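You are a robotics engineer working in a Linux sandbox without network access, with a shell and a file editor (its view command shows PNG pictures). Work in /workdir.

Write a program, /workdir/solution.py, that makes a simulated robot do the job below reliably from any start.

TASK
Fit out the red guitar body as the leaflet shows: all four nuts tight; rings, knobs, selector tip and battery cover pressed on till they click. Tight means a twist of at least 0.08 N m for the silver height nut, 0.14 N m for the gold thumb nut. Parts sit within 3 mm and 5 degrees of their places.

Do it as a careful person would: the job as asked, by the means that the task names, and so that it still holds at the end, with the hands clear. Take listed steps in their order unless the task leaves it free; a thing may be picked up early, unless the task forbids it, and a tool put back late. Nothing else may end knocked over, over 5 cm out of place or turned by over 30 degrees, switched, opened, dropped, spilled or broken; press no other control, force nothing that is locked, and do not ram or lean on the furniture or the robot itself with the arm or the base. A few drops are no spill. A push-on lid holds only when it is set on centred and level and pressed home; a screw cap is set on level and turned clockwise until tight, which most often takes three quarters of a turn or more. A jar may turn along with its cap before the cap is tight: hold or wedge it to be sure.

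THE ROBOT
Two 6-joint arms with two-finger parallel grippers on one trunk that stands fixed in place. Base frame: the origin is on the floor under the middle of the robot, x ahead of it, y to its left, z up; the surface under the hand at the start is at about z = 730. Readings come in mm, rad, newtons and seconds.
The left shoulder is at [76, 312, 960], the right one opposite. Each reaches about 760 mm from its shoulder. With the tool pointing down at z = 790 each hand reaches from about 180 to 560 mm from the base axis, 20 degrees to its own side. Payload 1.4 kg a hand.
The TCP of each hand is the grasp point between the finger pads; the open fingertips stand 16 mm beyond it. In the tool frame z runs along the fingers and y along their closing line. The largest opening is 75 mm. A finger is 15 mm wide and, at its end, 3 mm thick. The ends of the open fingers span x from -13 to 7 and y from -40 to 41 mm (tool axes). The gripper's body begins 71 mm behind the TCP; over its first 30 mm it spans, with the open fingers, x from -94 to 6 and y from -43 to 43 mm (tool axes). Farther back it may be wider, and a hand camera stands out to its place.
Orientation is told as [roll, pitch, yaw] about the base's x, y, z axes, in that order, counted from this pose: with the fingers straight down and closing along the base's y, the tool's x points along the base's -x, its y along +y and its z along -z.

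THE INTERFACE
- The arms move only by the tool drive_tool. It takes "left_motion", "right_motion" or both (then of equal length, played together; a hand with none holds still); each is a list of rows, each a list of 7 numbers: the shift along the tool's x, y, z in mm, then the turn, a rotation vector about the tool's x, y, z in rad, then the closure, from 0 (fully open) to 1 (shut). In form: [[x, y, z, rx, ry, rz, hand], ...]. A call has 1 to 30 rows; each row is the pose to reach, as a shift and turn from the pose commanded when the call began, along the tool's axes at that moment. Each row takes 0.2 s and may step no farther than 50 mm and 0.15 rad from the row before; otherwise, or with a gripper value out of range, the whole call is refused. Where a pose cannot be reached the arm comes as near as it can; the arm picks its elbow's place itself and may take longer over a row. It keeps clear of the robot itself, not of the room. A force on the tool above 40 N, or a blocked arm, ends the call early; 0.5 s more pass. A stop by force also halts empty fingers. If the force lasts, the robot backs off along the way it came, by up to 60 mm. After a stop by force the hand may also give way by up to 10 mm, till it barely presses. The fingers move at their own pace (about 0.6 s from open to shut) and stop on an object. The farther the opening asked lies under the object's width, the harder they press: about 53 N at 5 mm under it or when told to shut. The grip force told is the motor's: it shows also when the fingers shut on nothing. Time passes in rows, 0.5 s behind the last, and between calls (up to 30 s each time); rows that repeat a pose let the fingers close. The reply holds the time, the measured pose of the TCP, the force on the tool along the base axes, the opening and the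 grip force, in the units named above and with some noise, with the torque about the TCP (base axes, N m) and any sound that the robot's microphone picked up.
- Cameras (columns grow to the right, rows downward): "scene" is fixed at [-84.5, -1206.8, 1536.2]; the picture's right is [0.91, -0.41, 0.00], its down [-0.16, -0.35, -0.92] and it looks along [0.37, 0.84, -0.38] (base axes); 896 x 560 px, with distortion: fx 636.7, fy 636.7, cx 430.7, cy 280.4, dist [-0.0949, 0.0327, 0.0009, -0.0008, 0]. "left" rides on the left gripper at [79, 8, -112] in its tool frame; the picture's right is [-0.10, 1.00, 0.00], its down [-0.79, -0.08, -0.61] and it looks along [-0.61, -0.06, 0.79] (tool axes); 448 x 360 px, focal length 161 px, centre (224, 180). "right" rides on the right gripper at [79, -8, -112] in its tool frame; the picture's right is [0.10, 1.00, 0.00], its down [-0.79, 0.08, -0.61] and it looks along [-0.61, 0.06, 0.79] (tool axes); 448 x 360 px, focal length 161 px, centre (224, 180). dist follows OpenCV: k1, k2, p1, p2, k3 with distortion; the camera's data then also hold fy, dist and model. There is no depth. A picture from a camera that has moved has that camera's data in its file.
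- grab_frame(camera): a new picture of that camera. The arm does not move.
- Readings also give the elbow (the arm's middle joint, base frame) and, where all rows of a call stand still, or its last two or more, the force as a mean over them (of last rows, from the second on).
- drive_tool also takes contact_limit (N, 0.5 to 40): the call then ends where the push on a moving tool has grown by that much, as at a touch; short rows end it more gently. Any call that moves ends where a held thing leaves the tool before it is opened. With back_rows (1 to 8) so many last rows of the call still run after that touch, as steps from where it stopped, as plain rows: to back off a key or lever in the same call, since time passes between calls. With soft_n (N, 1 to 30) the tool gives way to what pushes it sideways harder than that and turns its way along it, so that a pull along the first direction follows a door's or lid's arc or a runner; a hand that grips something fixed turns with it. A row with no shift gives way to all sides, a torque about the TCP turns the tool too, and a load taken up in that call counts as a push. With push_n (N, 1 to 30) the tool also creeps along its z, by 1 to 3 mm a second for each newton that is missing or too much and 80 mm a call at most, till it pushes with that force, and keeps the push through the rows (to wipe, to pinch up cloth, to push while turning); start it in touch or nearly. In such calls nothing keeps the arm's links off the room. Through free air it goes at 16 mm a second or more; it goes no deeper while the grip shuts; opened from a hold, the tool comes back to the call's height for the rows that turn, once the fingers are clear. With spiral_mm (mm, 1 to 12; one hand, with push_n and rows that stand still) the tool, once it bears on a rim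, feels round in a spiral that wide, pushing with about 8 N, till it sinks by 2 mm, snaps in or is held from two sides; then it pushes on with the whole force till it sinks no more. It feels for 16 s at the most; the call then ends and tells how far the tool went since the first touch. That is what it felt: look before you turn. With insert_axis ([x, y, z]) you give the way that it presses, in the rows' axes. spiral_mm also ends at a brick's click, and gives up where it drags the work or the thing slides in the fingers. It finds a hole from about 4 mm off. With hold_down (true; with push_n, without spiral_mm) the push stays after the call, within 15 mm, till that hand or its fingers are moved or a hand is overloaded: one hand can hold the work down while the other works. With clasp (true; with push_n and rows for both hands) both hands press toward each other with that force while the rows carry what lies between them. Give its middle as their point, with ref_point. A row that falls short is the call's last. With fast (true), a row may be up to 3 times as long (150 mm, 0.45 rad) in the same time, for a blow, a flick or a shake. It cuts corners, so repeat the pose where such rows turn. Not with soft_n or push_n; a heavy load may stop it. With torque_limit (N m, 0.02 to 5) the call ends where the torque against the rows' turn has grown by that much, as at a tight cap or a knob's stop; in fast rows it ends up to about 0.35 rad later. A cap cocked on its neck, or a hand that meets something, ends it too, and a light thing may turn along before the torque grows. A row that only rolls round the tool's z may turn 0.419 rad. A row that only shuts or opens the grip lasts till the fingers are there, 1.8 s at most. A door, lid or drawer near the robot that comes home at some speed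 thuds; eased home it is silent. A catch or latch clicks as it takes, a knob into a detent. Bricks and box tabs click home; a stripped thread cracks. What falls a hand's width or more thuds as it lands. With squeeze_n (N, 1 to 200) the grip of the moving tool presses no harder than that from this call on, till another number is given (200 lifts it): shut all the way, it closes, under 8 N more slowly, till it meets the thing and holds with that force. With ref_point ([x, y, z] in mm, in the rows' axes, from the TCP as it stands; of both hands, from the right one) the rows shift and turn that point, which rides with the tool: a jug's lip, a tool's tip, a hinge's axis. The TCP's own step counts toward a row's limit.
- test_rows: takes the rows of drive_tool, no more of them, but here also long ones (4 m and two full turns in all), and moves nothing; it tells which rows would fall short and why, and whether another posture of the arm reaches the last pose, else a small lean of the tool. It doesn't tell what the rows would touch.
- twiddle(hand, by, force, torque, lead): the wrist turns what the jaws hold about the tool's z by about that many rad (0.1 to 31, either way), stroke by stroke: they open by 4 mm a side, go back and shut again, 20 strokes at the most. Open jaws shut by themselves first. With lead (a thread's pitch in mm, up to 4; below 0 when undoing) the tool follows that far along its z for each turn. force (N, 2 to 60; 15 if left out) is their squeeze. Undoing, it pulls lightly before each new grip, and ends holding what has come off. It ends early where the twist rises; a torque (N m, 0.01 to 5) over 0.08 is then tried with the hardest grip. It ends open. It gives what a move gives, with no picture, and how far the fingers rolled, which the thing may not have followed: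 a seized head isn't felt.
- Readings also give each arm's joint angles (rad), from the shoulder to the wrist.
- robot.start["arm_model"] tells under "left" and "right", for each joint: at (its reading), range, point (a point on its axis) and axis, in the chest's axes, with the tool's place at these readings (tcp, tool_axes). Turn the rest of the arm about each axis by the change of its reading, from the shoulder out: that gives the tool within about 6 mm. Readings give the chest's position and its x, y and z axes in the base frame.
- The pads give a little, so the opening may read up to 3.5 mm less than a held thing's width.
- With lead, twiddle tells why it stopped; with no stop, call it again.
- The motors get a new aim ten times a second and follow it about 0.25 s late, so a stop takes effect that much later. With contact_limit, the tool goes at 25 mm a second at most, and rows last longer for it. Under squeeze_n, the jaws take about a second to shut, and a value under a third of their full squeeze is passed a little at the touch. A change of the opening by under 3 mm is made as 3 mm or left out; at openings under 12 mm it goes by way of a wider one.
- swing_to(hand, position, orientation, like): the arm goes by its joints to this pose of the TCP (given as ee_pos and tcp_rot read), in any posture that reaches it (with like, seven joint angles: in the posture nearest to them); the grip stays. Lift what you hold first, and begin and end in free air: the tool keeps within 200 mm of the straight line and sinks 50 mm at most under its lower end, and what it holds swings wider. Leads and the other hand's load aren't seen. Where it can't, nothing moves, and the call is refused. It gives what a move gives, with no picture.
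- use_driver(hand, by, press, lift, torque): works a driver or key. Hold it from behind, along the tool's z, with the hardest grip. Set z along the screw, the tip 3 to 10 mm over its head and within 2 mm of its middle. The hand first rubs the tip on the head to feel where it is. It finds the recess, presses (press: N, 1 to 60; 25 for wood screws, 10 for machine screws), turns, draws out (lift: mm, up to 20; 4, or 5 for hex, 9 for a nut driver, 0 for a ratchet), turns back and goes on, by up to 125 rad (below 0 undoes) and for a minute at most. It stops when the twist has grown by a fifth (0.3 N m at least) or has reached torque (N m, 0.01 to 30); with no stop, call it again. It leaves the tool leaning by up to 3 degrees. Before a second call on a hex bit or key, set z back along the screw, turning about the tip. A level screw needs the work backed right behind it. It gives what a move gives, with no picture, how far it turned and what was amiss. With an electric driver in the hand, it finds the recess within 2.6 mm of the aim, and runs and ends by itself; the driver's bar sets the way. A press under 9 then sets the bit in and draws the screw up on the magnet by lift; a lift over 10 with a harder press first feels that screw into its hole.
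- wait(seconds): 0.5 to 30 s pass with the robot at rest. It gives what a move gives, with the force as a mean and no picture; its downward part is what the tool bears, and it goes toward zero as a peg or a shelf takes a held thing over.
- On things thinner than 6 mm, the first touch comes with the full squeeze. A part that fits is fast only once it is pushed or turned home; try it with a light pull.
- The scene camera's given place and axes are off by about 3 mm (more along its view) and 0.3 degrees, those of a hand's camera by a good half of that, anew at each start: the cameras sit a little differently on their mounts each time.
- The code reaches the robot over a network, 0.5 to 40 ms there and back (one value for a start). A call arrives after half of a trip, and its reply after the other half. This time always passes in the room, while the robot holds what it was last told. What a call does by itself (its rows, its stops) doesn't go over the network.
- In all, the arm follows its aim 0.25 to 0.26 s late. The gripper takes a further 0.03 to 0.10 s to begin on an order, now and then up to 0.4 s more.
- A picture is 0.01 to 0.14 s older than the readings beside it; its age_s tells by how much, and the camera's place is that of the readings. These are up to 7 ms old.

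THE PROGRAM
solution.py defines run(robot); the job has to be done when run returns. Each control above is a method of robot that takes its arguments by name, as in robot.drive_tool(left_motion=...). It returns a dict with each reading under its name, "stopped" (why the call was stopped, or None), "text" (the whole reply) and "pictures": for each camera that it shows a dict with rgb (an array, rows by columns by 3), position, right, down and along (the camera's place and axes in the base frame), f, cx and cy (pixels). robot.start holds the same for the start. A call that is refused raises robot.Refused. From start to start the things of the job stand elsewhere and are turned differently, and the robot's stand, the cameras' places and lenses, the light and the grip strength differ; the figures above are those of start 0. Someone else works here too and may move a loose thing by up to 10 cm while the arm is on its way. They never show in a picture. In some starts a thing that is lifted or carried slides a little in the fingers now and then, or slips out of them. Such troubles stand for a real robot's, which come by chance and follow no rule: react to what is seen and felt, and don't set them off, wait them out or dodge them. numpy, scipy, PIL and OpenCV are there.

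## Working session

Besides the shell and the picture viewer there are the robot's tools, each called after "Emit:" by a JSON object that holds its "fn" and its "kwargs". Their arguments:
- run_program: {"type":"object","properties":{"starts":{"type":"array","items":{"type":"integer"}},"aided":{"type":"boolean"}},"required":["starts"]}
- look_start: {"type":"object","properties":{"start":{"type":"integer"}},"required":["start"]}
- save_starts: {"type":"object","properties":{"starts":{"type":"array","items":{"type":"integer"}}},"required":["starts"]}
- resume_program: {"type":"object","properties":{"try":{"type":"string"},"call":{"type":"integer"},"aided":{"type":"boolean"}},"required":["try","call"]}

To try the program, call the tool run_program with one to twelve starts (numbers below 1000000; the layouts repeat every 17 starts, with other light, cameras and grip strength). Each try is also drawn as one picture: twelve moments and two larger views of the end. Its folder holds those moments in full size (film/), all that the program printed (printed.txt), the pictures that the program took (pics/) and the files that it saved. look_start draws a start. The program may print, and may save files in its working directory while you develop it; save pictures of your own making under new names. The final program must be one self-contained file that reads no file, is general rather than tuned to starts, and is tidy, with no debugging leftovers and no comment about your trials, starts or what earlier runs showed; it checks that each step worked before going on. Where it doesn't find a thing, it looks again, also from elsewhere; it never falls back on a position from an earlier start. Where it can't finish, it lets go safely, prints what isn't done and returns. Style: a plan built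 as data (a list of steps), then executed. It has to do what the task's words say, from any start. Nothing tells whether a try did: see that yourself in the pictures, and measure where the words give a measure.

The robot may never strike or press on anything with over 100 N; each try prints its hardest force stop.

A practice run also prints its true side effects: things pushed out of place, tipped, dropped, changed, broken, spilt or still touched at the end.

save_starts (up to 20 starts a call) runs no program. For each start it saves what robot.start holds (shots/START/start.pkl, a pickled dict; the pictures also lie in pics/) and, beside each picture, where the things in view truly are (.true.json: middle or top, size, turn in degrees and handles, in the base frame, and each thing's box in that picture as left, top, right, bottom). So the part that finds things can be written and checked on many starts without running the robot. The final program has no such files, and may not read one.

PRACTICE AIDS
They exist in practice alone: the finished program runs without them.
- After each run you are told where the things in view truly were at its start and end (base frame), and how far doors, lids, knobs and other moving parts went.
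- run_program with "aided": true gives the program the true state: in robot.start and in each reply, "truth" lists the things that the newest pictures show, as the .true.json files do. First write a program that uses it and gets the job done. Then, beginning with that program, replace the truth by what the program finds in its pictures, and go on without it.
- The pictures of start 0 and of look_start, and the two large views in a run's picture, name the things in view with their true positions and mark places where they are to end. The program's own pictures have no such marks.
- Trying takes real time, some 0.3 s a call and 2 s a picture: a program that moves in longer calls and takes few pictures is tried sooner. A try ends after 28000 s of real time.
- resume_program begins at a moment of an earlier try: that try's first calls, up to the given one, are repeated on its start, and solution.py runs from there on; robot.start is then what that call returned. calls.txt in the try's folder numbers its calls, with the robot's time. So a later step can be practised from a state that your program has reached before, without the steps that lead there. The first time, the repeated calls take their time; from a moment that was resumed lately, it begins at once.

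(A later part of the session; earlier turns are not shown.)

View /workdir/tmp/a.png

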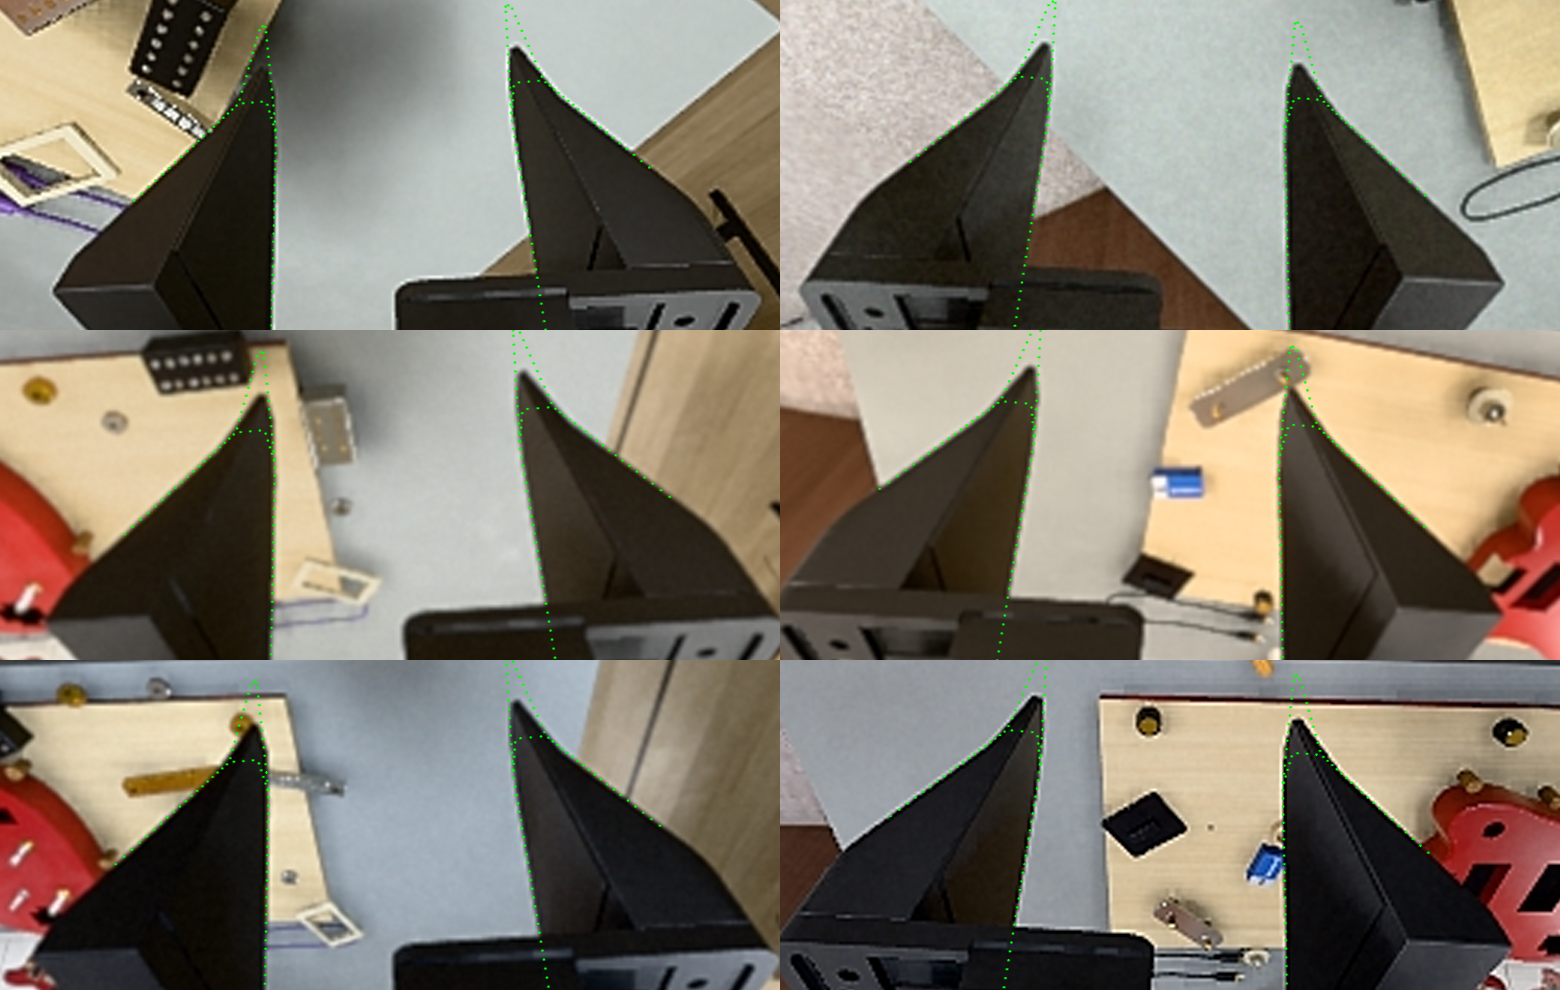

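```bash
cd /workdir && ls && wc -l dev/* && cat build.py lib.py tools.py
```

```text
build.py
dev
lib.py
pics
runs
shots
solution.py
start0
tmp
tools.py
truthlist.py
  181 dev/10_geom.py
   97 dev/20_shapes.py
  117 dev/30_fit.py
   62 dev/40_arm.py
   28 dev/base0.py
   73 dev/base1.py
   25 dev/kin0.py
  583 total
import glob,sys
def source(extra=()):
    return ''.join(open(f).read() for f in sorted(glob.glob('/workdir/dev/[0-9][0-9]_*.py'))+list(extra))
if __name__=='__main__':
    open('/workdir/solution.py','w').write(source(sys.argv[1:]))
import build,pickle,inspect,time,glob,sys
exec(compile(build.source(),'<lib>','exec'))
from tools import montage
from scipy.spatial import cKDTree
np.set_printoptions(suppress=True,precision=2,linewidth=200)
def campose(pic): return frame(pic['position'],rot(rotvec(np.c_[pic['right'],pic['down'],pic['along']])))
def defaults(f): return {k:v.default for k,v in inspect.signature(f).parameters.items() if isinstance(v.default,float)}
def aspieces(p): return [(p,np.eye(4))] if isinstance(p,Shape) else p
def refine(make,params,groups,its=4,sd=2.,reach=2,verbose=True,fixed=()):
    "groups: dicts views,pose,cov,prior,screens,arg"
    P=dict(params); keys=[k for k in P if k not in fixed]
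    for it in range(its):
        A=np.eye(len(keys))/sd**2; b=np.array([(params[k]-P[k]) for k in keys])/sd**2; sc=[]; cache={}
        for g in groups:
            arg=g.get('arg',())
            if arg not in cache:
                base=aspieces(make(*arg,**P)); pts=lambda pc:np.vstack([apply(T,s.edges[:,:3]) for s,T in pc]); p0=pts(base); D=[]
                for k in keys:
                    p1=pts(aspieces(make(*arg,**{**P,k:P[k]+.01}))); d=(p1[cKDTree(p1).query(p0)[1]]-p0)/.01; d[np.linalg.norm(d,axis=1)>6]=0; D.append(d)
                cache[arg]=(base,cKDTree(p0),np.stack(D,-1))
            base,tree,D=cache[arg]
            r=fit(g['views'],base,g['pose'],g['cov'],(3,2),g['prior'],g.get('screens',())); g['pose']=r.pose; g['score']=r.score; sc.append(r.score)
            ev=[e for e in (edge_evidence(v,base,r.pose,reach,g.get('screens',())) for v in g['views']) if e is not None]
            if not ev or r.score<g.get('least',.15): continue
            pt,sl,w,off,st=(np.concatenate(x) for x in zip(*ev))
            J=np.einsum('ni,nik->nk',sl[:,:3]@r.pose[:3,:3],D[tree.query(apply(inv(r.pose),pt))[1]])
            m=st*np.exp(-.5*(off/(.5*reach))**2); sh=m/(m.sum(1,keepdims=True)+.1); W=w*sh.sum(1); y=w*(sh*off).sum(1)
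            S=np.linalg.inv(g['cov']); App=sl.T@(sl*W[:,None])+S; Apk=sl.T@(J*W[:,None]); bp=sl.T@y+S@twist_to(r.pose,g['prior'])
            K=np.linalg.solve(App,Apk); A+=J.T@(J*W[:,None])-Apk.T@K; b+=J.T@y-K.T@bp
        d=np.linalg.solve(A,b)
        for k,x in zip(keys,d): P[k]+=float(x)
    if verbose: print('score %.3f'%np.mean(sc),', '.join('%s=%.1f'%(k,P[k]) for k in keys),'| last step %.2f'%np.abs(d).max())
    return P
def draw(view,pieces,T,im=None,s=3,col=(0,255,0),screens=()):
    if im is None: im=cv2.resize(view.rgb[...,::-1],None,fx=s,fy=s,interpolation=cv2.INTER_CUBIC)
    for sh,L in aspieces(pieces):
        e=sh.seen_from(apply(inv(T@L),view.eye)); p=apply(T@L,e[:,:3]); p=p[view.shows(p,2,screens)]
        for u in (view.project(p)[0]+.5)*s-.5: cv2.circle(im,(int(u[0]*16),int(u[1]*16)),10,col,-1,cv2.LINE_AA,4)
    return im
def cut(im,view,p,r,s=3,out=None):
    u=(view.project(np.array(p,float))[0]+.5)*s
    o=cv2.getRectSubPix(im,(int(2*r*s),)*2,(float(u[0]),float(u[1])))[::-1,::-1].copy()
    return cv2.resize(o,(out,out),interpolation=cv2.INTER_AREA) if out else o
import cv2, numpy as np, json, pickle, glob
def montage(files, cols, out, scale=1.0, crop=None):
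    ims=[]
    for f in files:
        im=cv2.imread(f) if isinstance(f,str) else f
        if crop: im=im[crop[1]:crop[3],crop[0]:crop[2]]
        if scale!=1: im=cv2.resize(im,None,fx=scale,fy=scale,interpolation=cv2.INTER_CUBIC if scale>1 else cv2.INTER_AREA)
        ims.append(im)
    h=max(i.shape[0] for i in ims); w=max(i.shape[1] for i in ims)
    rows=(len(ims)+cols-1)//cols
    M=np.zeros((rows*h,cols*w,3),np.uint8)
    for k,i in enumerate(ims):
        r,c=divmod(k,cols); M[r*h:r*h+i.shape[0],c*w:c*w+i.shape[1]]=i
    cv2.imwrite(out,M)
def proj(pic,X):
    X=np.atleast_2d(X)-pic['position']; z=X@pic['along']
    return np.stack([pic['cx']+pic['f']*(X@pic['right'])/z,pic['cy']+pic['f']*(X@pic['down'])/z],-1)
def crop(rgb,uv,r,scale,flip=True):
    M=np.array([[scale,0,(r-uv[0])*scale],[0,scale,(r-uv[1])*scale]],float)
    o=cv2.warpAffine(np.ascontiguousarray(rgb[...,::-1]),M,(int(2*r*scale),)*2,flags=cv2.INTER_CUBIC)
    return o[::-1,::-1].copy() if flip else o
def rect(pic,O,ex,ey,x0,x1,y0,y1,s,interp=cv2.INTER_CUBIC):
    "picture on the plane O+x*ex+y*ey; x right, y up"
    xs=np.arange(x0,x1,1/s); ys=np.arange(y1,y0,-1/s)
    X,Y=np.meshgrid(xs,ys); P=np.array(O)+X[...,None]*np.array(ex)+Y[...,None]*np.array(ey)
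    uv=proj(pic,P.reshape(-1,3)).reshape(*X.shape,2).astype(np.float32)-0.5
    return cv2.remap(np.ascontiguousarray(pic['rgb'][...,::-1]),uv[...,0],uv[...,1],interp)
def grid(im,x0,x1,y0,y1,s,step=20):
    for x in range(int(np.ceil(x0/step))*step,x1,step):
        u=int((x-x0)*s); cv2.line(im,(u,0),(u,8),(255,255,0),1); cv2.putText(im,str(x),(u-10,20),0,.35,(255,255,0),1)
        for y in range(int(np.ceil(y0/step))*step,y1,step): cv2.circle(im,(u,int((y1-y)*s)),1,(255,255,0),-1)
    for y in range(int(np.ceil(y0/step))*step,y1,step):
        v=int((y1-y)*s); cv2.putText(im,str(y),(2,v+4),0,.35,(255,255,0),1)
    return im
```

```bash
cd /workdir && cat dev/10_geom.py dev/20_shapes.py
```

```text
import base64
import zlib
from dataclasses import dataclass, field

import cv2
import numpy as np
from scipy.spatial import ConvexHull

# ---------------------------------------------------------------- geometry

X, Y, Z = np.eye(3)
DOWN = np.diag([-1.0, 1.0, -1.0])  # tool axes with the fingers straight down


def unit(v):
    return v / (np.linalg.norm(v, axis=-1, keepdims=True) + 1e-12)


def cross(a, b):
    i, j = [1, 2, 0], [2, 0, 1]
    return a[..., i] * b[..., j] - a[..., j] * b[..., i]


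def rot(vector):
    return cv2.Rodrigues(np.array(vector, float))[0]


def rotvec(R):
    return cv2.Rodrigues(np.ascontiguousarray(R, float))[0].ravel()


def frame(p=(0, 0, 0), R=np.eye(3)):
    T = np.eye(4)
    T[:3, :3], T[:3, 3] = R, p
    return T


def inv(T):
    return frame(-T[:3, :3].T @ T[:3, 3], T[:3, :3].T)


def apply(T, points):
    return np.asarray(points, float) @ T[:3, :3].T + T[:3, 3]


def nudge(T, twist):
    """T shifted by twist[:3] and turned about its own origin by twist[3:], in world axes."""
    return frame(T[:3, 3] + twist[:3], rot(twist[3:]) @ T[:3, :3])


def twist_to(T, goal):
    return np.r_[goal[:3, 3] - T[:3, 3], rotvec(goal[:3, :3] @ T[:3, :3].T)]


def raised(T, height):
    return frame(T[:3, 3] + height * Z, T[:3, :3])


def angle(a, b):
    return float(np.arccos(np.clip(unit(a) @ unit(b), -1, 1)))


def turn_onto(a, b):
    """The least rotation that takes direction a to direction b."""
    axis = cross(a, b)
    if np.linalg.norm(axis) < 1e-9:
        axis = cross(a, X if abs(a[0]) < 0.9 else Y)
    return rot(unit(axis) * angle(a, b))


def spread(shift, turn):
    """A diagonal pose covariance from standard deviations in mm and rad."""
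    return np.diag(np.r_[np.broadcast_to(shift, 3), np.broadcast_to(turn, 3)] ** 2.0)


def circle(r, x=0.0, y=0.0, n=24):
    t = np.arange(n) * 2 * np.pi / n
    return np.c_[x + r * np.cos(t), y + r * np.sin(t)]


def rectangle(length, width, x=0.0, y=0.0, corner=0.0):
    signs = np.array([[1, 1], [-1, 1], [-1, -1], [1, -1]])
    centres = signs * [length / 2 - corner, width / 2 - corner] + [x, y]
    if not corner:
        return centres
    t = np.arange(4)[:, None] * np.pi / 2 + np.linspace(0, np.pi / 2, 4)
    return (centres[:, None] + corner * np.stack([np.cos(t), np.sin(t)], -1)).reshape(-1, 2)


def at_height(outline, z):
    return np.c_[outline, np.full(len(outline), float(z))]


class Solid:
    """A convex body: its corners and its bounding planes."""

    def __init__(self, points):
        self.hull = ConvexHull(points)
        self.corners = np.asarray(points, float)[self.hull.vertices]
        self.planes = np.unique(self.hull.equations.round(5), axis=0)

    def blocks(self, points, eye):
        """Which lines of sight from the eye to these points pass through the body."""
        a = points @ self.planes[:, :3].T + self.planes[:, 3]
        b = (self.planes[:, :3] @ eye + self.planes[:, 3]) - a
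        t = -a / np.where(np.abs(b) < 1e-9, 1e-9, b)
        enter = np.where(b < 0, t, 0).max(1)
        leave = np.where(b >= 0, t, 1).min(1)
        return (leave - enter) * np.linalg.norm(eye - points, axis=1) > 0.5

    def gap(self, points):
        """A lower bound of each point's distance from the body; negative inside."""
        return (points @ self.planes[:, :3].T + self.planes[:, 3]).max(-1)


class Shape:
    """Convex solids, and samples along the edges that a picture of them may show.

    A sample is a row: point, direction, the normals of the two faces, whether it shows
    only as an outline, weight, and whether it is a pocket's rim (dark inside).
    """

    def __init__(self, step=2.5):
        self.step, self.solids, self.edges = step, [], np.zeros((0, 15))

    def line(self, a, b, n1, n2, smooth=False, weight=1.0, rim=False):
        length = np.linalg.norm(b - a)
        n = max(1, round(length / self.step))
        points = a + (b - a) * ((np.arange(n) + 0.5) / n)[:, None]
        rest = np.r_[unit(b - a), n1, n2, smooth, weight * length / n / self.step, rim]
        self.edges = np.vstack([self.edges, np.c_[points, np.tile(rest, (n, 1))]])
        return self

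    def solid(self, *layers, weight=1.0):
        """Add the convex hull of (outline, height) layers."""
        body = Solid(np.vstack([at_height(*layer) for layer in layers]))
        self.solids.append(body)
        hull = body.hull
        for i, j in np.ndindex(hull.neighbors.shape):
            k = hull.neighbors[i, j]
            n1, n2 = hull.equations[i, :3], hull.equations[k, :3]
            if weight and k > i and n1 @ n2 < 0.9999:
                a, b = hull.points[np.delete(hull.simplices[i], j)]
                self.line(a, b, n1, n2, n1 @ n2 > 0.6, weight)
        return self

    def prism(self, outline, low, high, weight=1.0):
        return self.solid((outline, low), (outline, high), weight=weight)

    def lathe(self, *profile, x=0.0, y=0.0, weight=1.0):
        """Add a turned body from (radius, height) pairs."""
        n = 24 if max(r for r, _ in profile) > 4 else 12
        return self.solid(*[(circle(r, x, y, n), z) for r, z in profile], weight=weight)

    def mark(self, outline, z, side=1, weight=1.0, rim=False):
        """Add a closed line on a face that looks up (side 1) or down (side -1)."""
        points = at_height(outline, z)
        for a, b in zip(points, np.roll(points, -1, 0)):
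            self.line(a, b, side * Z, side * Z, False, weight, rim)
        return self

    def corners(self):
        return np.vstack([body.corners for body in self.solids])

    def blocks(self, points, eye):
        hidden = np.zeros(len(points), bool)
        for body in self.solids:
            hidden |= body.blocks(points, eye)
        return hidden

    def gap(self, points):
        return np.min([body.gap(points) for body in self.solids], 0)

    def seen_from(self, eye):
        """The edge samples that an eye at this place in the shape's own frame can see."""
        e = self.edges
        sight = unit(eye - e[:, :3])
        f1, f2 = (sight * e[:, 6:9]).sum(1), (sight * e[:, 9:12]).sum(1)
        e = e[np.where(e[:, 12] > 0, f1 * f2 < 0, np.maximum(f1, f2) > 0.12)]
        return e[~self.blocks(e[:, :3] + 0.1 * (e[:, 6:9] + e[:, 9:12]), eye)]


# ---------------------------------------------------------------- the things of the job (mm)

TABLE_Z, BOARD_Z, BODY_Z = 730.0, 742.0, 776.0


def pickup_shape(dx=9.0, dy=10.4, r=2.3, bevel=1.0, corner=2.0):
    side, face = rectangle(38, 70, corner=corner), rectangle(38 - 2 * bevel, 70 - 2 * bevel, corner=1.0)
    shape = Shape().solid((side, -13), (side, 13 - bevel), (face, 13))
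    shape.mark(rectangle(38 - bevel, 70 - bevel), 13.2, weight=0.5)
    for x in (-dx, dx):
        for y in (np.arange(6) - 2.5) * dy:
            shape.mark(circle(r, x, y, 6), 13.2, weight=0.6)
    return shape


def bridge_shape(top=5.0, y=37.0, r=3.2):
    shape = Shape().prism(rectangle(14, 92), -5, top)
    return shape.mark(circle(r, 0, y, 10), top).mark(circle(r, 0, -y, 10), top)


def tailpiece_shape(y=41.0, r=3.5):
    shape = Shape().prism(rectangle(18, 102), -6.5, 6.5)
    return shape.mark(circle(r, 0, y, 10), 6.5).mark(circle(r, 0, -y, 10), 6.5)


def plate_shape(low=-2.0, high=1.0, corner=11.0, x=28.0, pot=9.5, shaft=3.0, neck=14.0):
    shape = Shape().prism(rectangle(92, 30, corner=corner), low, high)
    for side in (-x, x):
        shape.lathe((pot - 1.5, -16.5), (pot, -15), (pot, low), x=side, weight=0.5)
        shape.lathe((shaft, high), (shaft, neck), (1, 16.5), x=side, weight=1.5)
    return shape


def selector_shape(body=8.0, low=-7.0, high=-5.0, collar=8.0, top=4.0, lever=2.0):
    shape = Shape(2).lathe((body, -21), (body, low), weight=0.6).lathe((16, low), (16, high))
    return shape.lathe((collar, high), (collar, top)).lathe((lever, top), (lever, 19.5), (0.7, 21), weight=1.5)


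def battery_shape(a=-24.0, b=24.0, w=26.0):
    return Shape().prism(rectangle(b - a, w, (a + b) / 2), -8.5, 8.5)


def ring_shape(a=39.0, b=71.0, length=52.0, width=92.0):
    outer, inner = rectangle(length, width), rectangle(a, b)
    shape = Shape()
    shape.edges = Shape().prism(outer, -4, 4).mark(inner, 4).mark(inner, -4).edges
    for i in range(4):
        shape.prism(np.array([outer[i - 1], outer[i], inner[i], inner[i - 1]]), -4, 4, weight=0)
    return shape


def nut_shape(r=10.0, half=4.0, bore=2.8):
    shape = Shape(2).lathe((r, -half), (r, half))
    return shape.mark(circle(bore, n=10), half).mark(circle(bore, n=10), -half, -1)


def knob_shape(r=10.5, r2=10.0, shoulder=6.0, top=8.8, cap=7.8):
    shape = Shape(2).lathe((r, -8.5), (r2, shoulder), (top, 8.5))
    return shape.mark(circle(cap), 8.5, weight=1.5).mark(circle(3.2, n=10), -8.5, -1, weight=0.3)


def tip_shape(r=6.0, r2=5.7, z=4.0, bore=2.2):
    dome = [(r2 * np.cos(t), z + (9.5 - z) * np.sin(t)) for t in (0, 0.45, 0.9, 1.35)]
    return Shape(1.5).lathe((r, -9.5), *dome).mark(circle(bore, n=10), -9.5, -1)


def cover_shape(low=-4.0, high=-1.0, corner=4.0, length=32.0, width=11.0):
    shape = Shape().prism(rectangle(66, 58, corner=corner), low, high)
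    return shape.prism(rectangle(length, width), high, 9, weight=0.4)


def finger_shape(side, tx=6.0, ty=1.6, tb=2.0, mx=7.0, my=6.5, mb=-14.0, ky=22.0, kx=8.0, bb=-64.0, bi=2.7):
    """One finger about the TCP, with its inner face at y = 0."""
    def section(front, back, inner, outer, outer_back):
        return np.array([[front, inner], [front, outer], [back, outer_back], [back, inner]]) * [1, side]
    tip, waist = section(tx, tb, 0, ty, ty), section(mx, mb, 0, my, 3)
    shape = Shape().solid((tip, 16), (waist, -2))
    shape.solid((waist, -2), (section(kx, bb * 0.8, bi * 0.8, ky, 10), -50), (section(9, bb, bi, 23, 12), -63))
    shape.edges[:, 12] = 1
    shape.edges = shape.edges[shape.edges[:, 2] > -48]
    return shape


def pockets_shape(x1=-28.5, x2=46.5, a=38.6, b=70.0, cx=-93.5, cy=-81.0, cl=79.0, cw=22.0, bx=-87.5, by=86.0,
                  bl=49.0, bw=27.0, nl=21.0, nw=47.0, sx=66.0, sy=-79.0, sr=8.5, y0=0.0):
    corner = np.array([[bl, bw], [nl, bw], [nl, nw]]) / 2
    half = np.vstack([corner, corner[::-1] * [-1, 1]])
    outlines = {"silver pickup": rectangle(a, b, x1, y0), "black pickup": rectangle(a, b, x2, y0),
                "plate": rectangle(cl, cw, cx, cy), "battery": np.vstack([half, -half]) + [bx, by],
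                "selector": circle(sr, sx, sy, 16)}
    return {name: Shape(3).mark(outline, 0, rim=True) for name, outline in outlines.items()}


def board_shape(x=0.0, y=0.0, top=BOARD_Z - BODY_Z):
    return Shape(12).prism(rectangle(850, 330, x, y), top - 12, top)
```

```bash
cd /workdir && cat dev/30_fit.py dev/40_arm.py dev/base1.py
```

```text
# ---------------------------------------------------------------- fitting shapes to pictures


class View:
    """A hand camera's picture, the camera's pose, and the things that hide parts of it."""

    def __init__(self, picture, pose, screens=()):
        self.rgb = np.ascontiguousarray(picture["rgb"])
        self.pixels = self.rgb.astype(np.float32)
        self.f = picture["f"]
        self.centre = np.array([picture["cx"], picture["cy"]]) - 0.5
        self.size = np.array(self.rgb.shape[1::-1])
        self.pose, self.screens = pose, list(screens)

    @property
    def eye(self):
        return self.pose[:3, 3]

    def project(self, points):
        local = (points - self.eye) @ self.pose[:3, :3]
        depth = np.maximum(local[..., 2], 1.0)
        return local[..., :2] / depth[..., None] * self.f + self.centre, depth

    def rays(self, uv):
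        xy = (np.asarray(uv, float) - self.centre) / self.f
        return unit(np.concatenate([xy, np.ones_like(xy[..., :1])], -1) @ self.pose[:3, :3].T)

    def shows(self, points, margin=2, screens=()):
        uv, depth = self.project(points)
        ok = (depth > 20) & (uv > margin).all(1) & (uv < self.size - 1 - margin).all(1)
        for shape, T in [*self.screens, *screens]:
            if ok.any():
                back = inv(T)
                ok[ok] = ~shape.blocks(apply(back, points[ok]), apply(back, self.eye))
        return ok


def sample(image, uv, how=cv2.INTER_LINEAR):
    uv = uv.astype(np.float32)
    return cv2.remap(image, uv[..., 0], uv[..., 1], how, borderMode=cv2.BORDER_REPLICATE)


def edge_evidence(view, pieces, T, reach, screens=()):
    """Look across each visible model edge for colour steps.

    pieces are (shape, pose in the model's frame). Gives the edge points, the derivative of
    their offset (px) by the model's twist, their weights, and the offsets and strengths
    of the three best steps at each.
    """
    rows = []
    for shape, local in pieces:
        pose = T @ local
        e = shape.seen_from(apply(inv(pose), view.eye))
        rows.append(np.c_[apply(pose, e[:, :3]), e[:, 3:6] @ pose[:3, :3].T, e[:, 13:]])
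    e = np.vstack(rows)
    e = e[view.shows(e[:, :3], 2, screens)]
    if len(e) < 3:
        return None
    points = e[:, :3]
    uv, depth = view.project(points)
    along = view.project(points + 0.1 * e[:, 3:6])[0] - uv
    weight = e[:, 6] * np.minimum(np.linalg.norm(along, axis=1) * 10, 1.5)
    along = unit(along)
    normal = np.c_[-along[:, 1], along[:, 0]]
    steps = np.arange(-reach - 1.5, reach + 1.6, 0.5)
    line = uv[:, None] + steps[:, None] * normal[:, None]
    profile = sum(sample(view.pixels, line + s * along[:, None], cv2.INTER_CUBIC)
                  for s in (-0.8, 0, 0.8)) / 3
    change = profile[:, 3:] - profile[:, :-3]
    steps = (steps[3:] + steps[:-3]) / 2
    size = np.where(e[:, 7:] > 0, np.maximum(change[..., 0], 0) * 1.5, np.linalg.norm(change, axis=2))
    before, middle, after = size[:, :-2], size[:, 1:-1], size[:, 2:]
    peak = np.where((middle > before) & (middle >= after), middle, 0)
    offset = steps[1:-1] + 0.25 * np.clip((after - before) / (2 * middle - before - after + 1e-3), -1, 1)
    near_best = cv2.dilate(size, np.ones((1, 11), np.uint8))[:, 1:-1]
    strength = peak ** 2 / (peak ** 2 + 18 ** 2) * np.minimum(1.6 * peak / (near_best + 1e-3), 1) ** 2
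    best = np.argsort(-strength * np.exp(-0.5 * (offset / reach) ** 2), 1)[:, :3]
    pull = np.c_[normal * view.f, -((uv - view.centre) * normal).sum(1)] / depth[:, None]
    pull = pull @ view.pose[:3, :3].T
    slope = np.c_[pull, cross(points - T[:3, 3], pull)]
    return points, slope, weight, np.take_along_axis(offset, best, 1), np.take_along_axis(strength, best, 1)


@dataclass
class Fit:
    pose: np.ndarray
    information: np.ndarray  # what the pictures alone tell of the pose
    score: float = 0.0  # the share of the visible edges that were found
    amount: float = 0.0  # how much edge was visible


def fit(views, pieces, start, cov, reaches=(5, 3, 2), prior=None, screens=()):
    """Move a model from its start pose until its edges lie on those of the pictures."""
    if isinstance(pieces, Shape):
        pieces = [(pieces, np.eye(4))]
    prior = start if prior is None else prior
    stiffness = np.linalg.inv(cov)
    result = Fit(start, np.zeros((6, 6)))
    for reach in reaches:
        found = [edge_evidence(view, pieces, result.pose, reach, screens) for view in views]
        found = [f for f in found if f is not None]
        if not found:
            break
        _, slope, weight, offset, strength = (np.concatenate(part) for part in zip(*found))
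        home, step = twist_to(result.pose, prior), np.zeros(6)
        for sigma in np.geomspace(0.55 * reach, max(0.2 * reach, 0.6), 6):
            match = strength * np.exp(-0.5 * ((offset - (slope @ step)[:, None]) / sigma) ** 2)
            share = match / (match.sum(1, keepdims=True) + 0.1)
            trust = weight / max(sigma, 0.8) ** 2
            information = slope.T @ (slope * (trust * share.sum(1))[:, None])
            wish = slope.T @ (trust * (share * offset).sum(1))
            step = np.linalg.solve(information + stiffness, wish + stiffness @ home)
        match = strength * np.exp(-0.5 * ((offset - (slope @ step)[:, None]) / 0.7) ** 2)
        result = Fit(nudge(result.pose, step), information, weight @ match.max(1) / weight.sum(), weight.sum())
    return result


# ---------------------------------------------------------------- the arms

JOINTS = [0, 1, 3, 4, 5, 6]  # the readings of the six real joints
FRICTION = np.array([6, 25, 15, 12, 9, 10]) * 1e-3  # how far each joint trails its command


def read_pose(reply, side):
    roll, pitch, yaw = reply[side + "_tcp_rot"]
    return frame(reply[side + "_ee_pos"], rot(yaw * Z) @ rot(pitch * Y) @ rot(roll * X) @ DOWN)


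class Chain:
    """The kinematics of one arm."""

    def __init__(self, start, side):
        model = start["arm_model"][side]
        chest = np.array(start["chest position"])
        self.zero = np.array(model["at"])[JOINTS]
        self.low, self.high = np.array(model["range"])[JOINTS].T
        self.points = np.array(model["point"])[JOINTS] + chest
        self.axes = unit(np.array(model["axis"])[JOINTS])
        self.tool = frame(model["tcp"] + chest, rot(rotvec(np.array(model["tool_axes"]).T)))
        self.shoulder = self.points[0]

    def links(self, q):
        """The tool's pose, and each joint's axis and place."""
        R, t, axes, points = np.eye(3), np.zeros(3), [], []
        for axis, point, turn in zip(self.axes, self.points, q - self.zero):
            axes.append(R @ axis)
            points.append(R @ point + t)
            R = R @ rot(axis * turn)
            t = points[-1] - R @ point
        return frame(t, R) @ self.tool, np.array(axes), np.array(points)

    def forward(self, q):
        return self.links(q)[0]

    def jacobian(self, q, origin=None):
        T, axes, points = self.links(q)
        return np.vstack([cross(axes, (T[:3, 3] if origin is None else origin) - points).T, axes.T])

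    def inverse(self, goal, q):
        """The joint angles near q that give this pose, or None."""
        scale = np.array([1, 1, 1, 200, 200, 200.0])
        for _ in range(30):
            T, axes, points = self.links(q)
            error = twist_to(T, goal) * scale
            size = np.linalg.norm(error)
            if size < 0.005:
                return q
            J = np.vstack([cross(axes, T[:3, 3] - points).T, axes.T]) * scale[:, None]
            step = np.linalg.solve(J.T @ J + np.eye(6) * (1 + 0.1 * min(size, 100) ** 2), J.T @ error)
            q = q + step * min(1, 0.5 / np.abs(step).max())
        return None

    def gravity(self, q):
        """Roughly the weight's torque (N m) about each joint."""
        T, axes, points = self.links(q)
        masses = [(1.3, points[2], 2), (1.0, points[3], 3), (0.9, apply(T, [-44, 0, -125]), 6)]
        return sum(-0.00981 * m * cross(axes, p - points)[:, 2] * (np.arange(6) < n) for m, p, n in masses)

import numpy as np, time, pickle, cv2
from scipy.spatial.transform import Rotation as Rot
R0=np.diag([-1.,1,-1]); JK=[0,1,3,4,5,6]
def rpy(r,p,y): return Rot.from_euler('xyz',[r,p,y]).as_matrix()@R0
def rv(R): return cv2.Rodrigues(np.ascontiguousarray(R,float))[0].ravel()
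def rm(v): return cv2.Rodrigues(np.array(v,float))[0]
LOG=[]
BAND=np.array([6,25,-15,12,9,10])*1e-3
class Kin:
    def __init__(s,m,chest=np.array([0,0,960.])):
        k=[0,1,3,4,5,6]
        s.at=np.array(m['at'])[k]; s.lim=np.array(m['range'])[k]; s.pt=np.array(m['point'])[k]+chest
        s.ax=np.array(m['axis'])[k]; s.ax/=np.linalg.norm(s.ax,axis=1)[:,None]
        s.tcp=np.array(m['tcp'])+chest; u,_,v=np.linalg.svd(np.array(m['tool_axes']).T); s.R=u@v
    def fk(s,q,jac=False):
        R=np.eye(3); t=np.zeros(3); A=[];P=[]
        for i in range(6):
            A.append(R@s.ax[i]); P.append(R@s.pt[i]+t)
            Ri=cv2.Rodrigues(s.ax[i]*(q[i]-s.at[i]))[0]
            t=R@(s.pt[i]-Ri@s.pt[i])+t; R=R@Ri
        p=R@s.tcp+t
        if not jac: return p,R@s.R
        A=np.array(A);P=np.array(P)
        return p,R@s.R,np.vstack([np.cross(A,p-P).T,A.T])
    def ik(s,p,R,q0,it=40):
        q=np.array(q0,float); W=np.array([1,1,1,200,200,200.])
        for _ in range(it):
            a,B,J=s.fk(q,True)
            e=np.r_[p-a,cv2.Rodrigues(R@B.T)[0].ravel()]*W; J=J*W[:,None]
            if np.linalg.norm(e)<1e-3: break
            d=np.linalg.solve(J.T@J+np.eye(6)*(1+min(np.linalg.norm(e),100)**2*0.1),J.T@e)
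            q=np.clip(q+d*min(1,0.5/np.abs(d).max()),s.lim[:,0],s.lim[:,1])
        return q,np.linalg.norm(e)
class Arm:
    def __init__(s,robot,side):
        s.r=robot; s.side=side; s.K=Kin(robot.start['arm_model'][side]); s.take(robot.start); s.cp=s.p.copy(); s.cR=s.R.copy(); s.g=0.; s.cq=s.q.copy()
        s.sh=s.K.pt[0]
    def take(s,rep):
        s.rep=rep; s.p=np.array(rep[s.side+'_ee_pos'],float); s.R=rpy(*rep[s.side+'_tcp_rot']); s.q0=np.array(rep[s.side+'_joint angles'])[JK]
        s.q,_=s.K.ik(s.p,s.R,s.q0)
    def solve(s,p,R):
        az=np.arctan2(p[1]-s.sh[1],p[0]-s.sh[0])*s.K.ax[0][2]
        for q0 in ([az,.5,1.4,1.2,1.57,0],[az,.9,1.0,0.6,1.57,0]):
            q,e=s.K.ik(np.array(p,float),R,q0)
            if e<.05 and (np.minimum(q-s.K.lim[:,0],s.K.lim[:,1]-q)>.05).all() and q[2]>.45: return q
    def play(s,qs,**kw):
        for i in range(0,len(qs),30):
            rows=[]
            for q in qs[i:i+30]:
                p,R=s.K.fk(q); rows.append([*map(float,s.cR.T@(p-s.cp)),*map(float,rv(s.cR.T@R)),s.g])
            d=np.diff(np.array([[0]*7]+rows),axis=0)
            big=np.linalg.norm(d[:,:3],axis=1).max()>49 or np.linalg.norm(d[:,3:6],axis=1).max()>.148
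            s.take(s.r.drive_tool(**{s.side+'_motion':rows},**({'fast':True} if big else {}),**kw)); s.cp,s.cR,s.cq=p,R,q
        return s.rep
    def path(s,q,q0=None):
        q0=s.cq if q0 is None else q0
        P=[s.K.fk(q0+(q-q0)*t) for t in np.linspace(0,1,5)]
        n=max(max(np.linalg.norm(a[0]-b[0])/42,np.linalg.norm(rv(a[1].T@b[1]))/.125) for a,b in zip(P,P[1:]))*4
        n=int(np.ceil(max(n,1)))
        return [q0+(q-q0)*k/n for k in range(1,n+1)]
    def go(s,p,R,hold=3):
        q=s.solve(p,R)
        if q is None: return False
        s.play(s.path(q)+[q]*hold); return True
    def pose(s,p,tilt,turn,side=0):
        az=np.arctan2(p[1]-s.sh[1],p[0]-s.sh[0])
        return rm([0,0,az])@rm([side,0,0])@rm([0,-tilt,0])@rm([0,0,turn])@R0
    def snap(s,name,cam=None):
        rep=s.r.grab_frame(camera=cam or s.side)
        pic=dict(rep['pictures'][cam or s.side])
        LOG.append(dict(name=name,side=s.side,cam=cam or s.side,pic=pic,p=s.p,R=s.R,q=s.q,cq=s.cq,truth=rep.get('truth'),width=s.rep[s.side+'_width'],F=s.rep[s.side+'_ft_force'],t=s.rep['t']))
        return rep
def save(robot): pickle.dump(dict(log=LOG,model=robot.start['arm_model'],truth=robot.start.get('truth')),open('log.pkl','wb'))
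```

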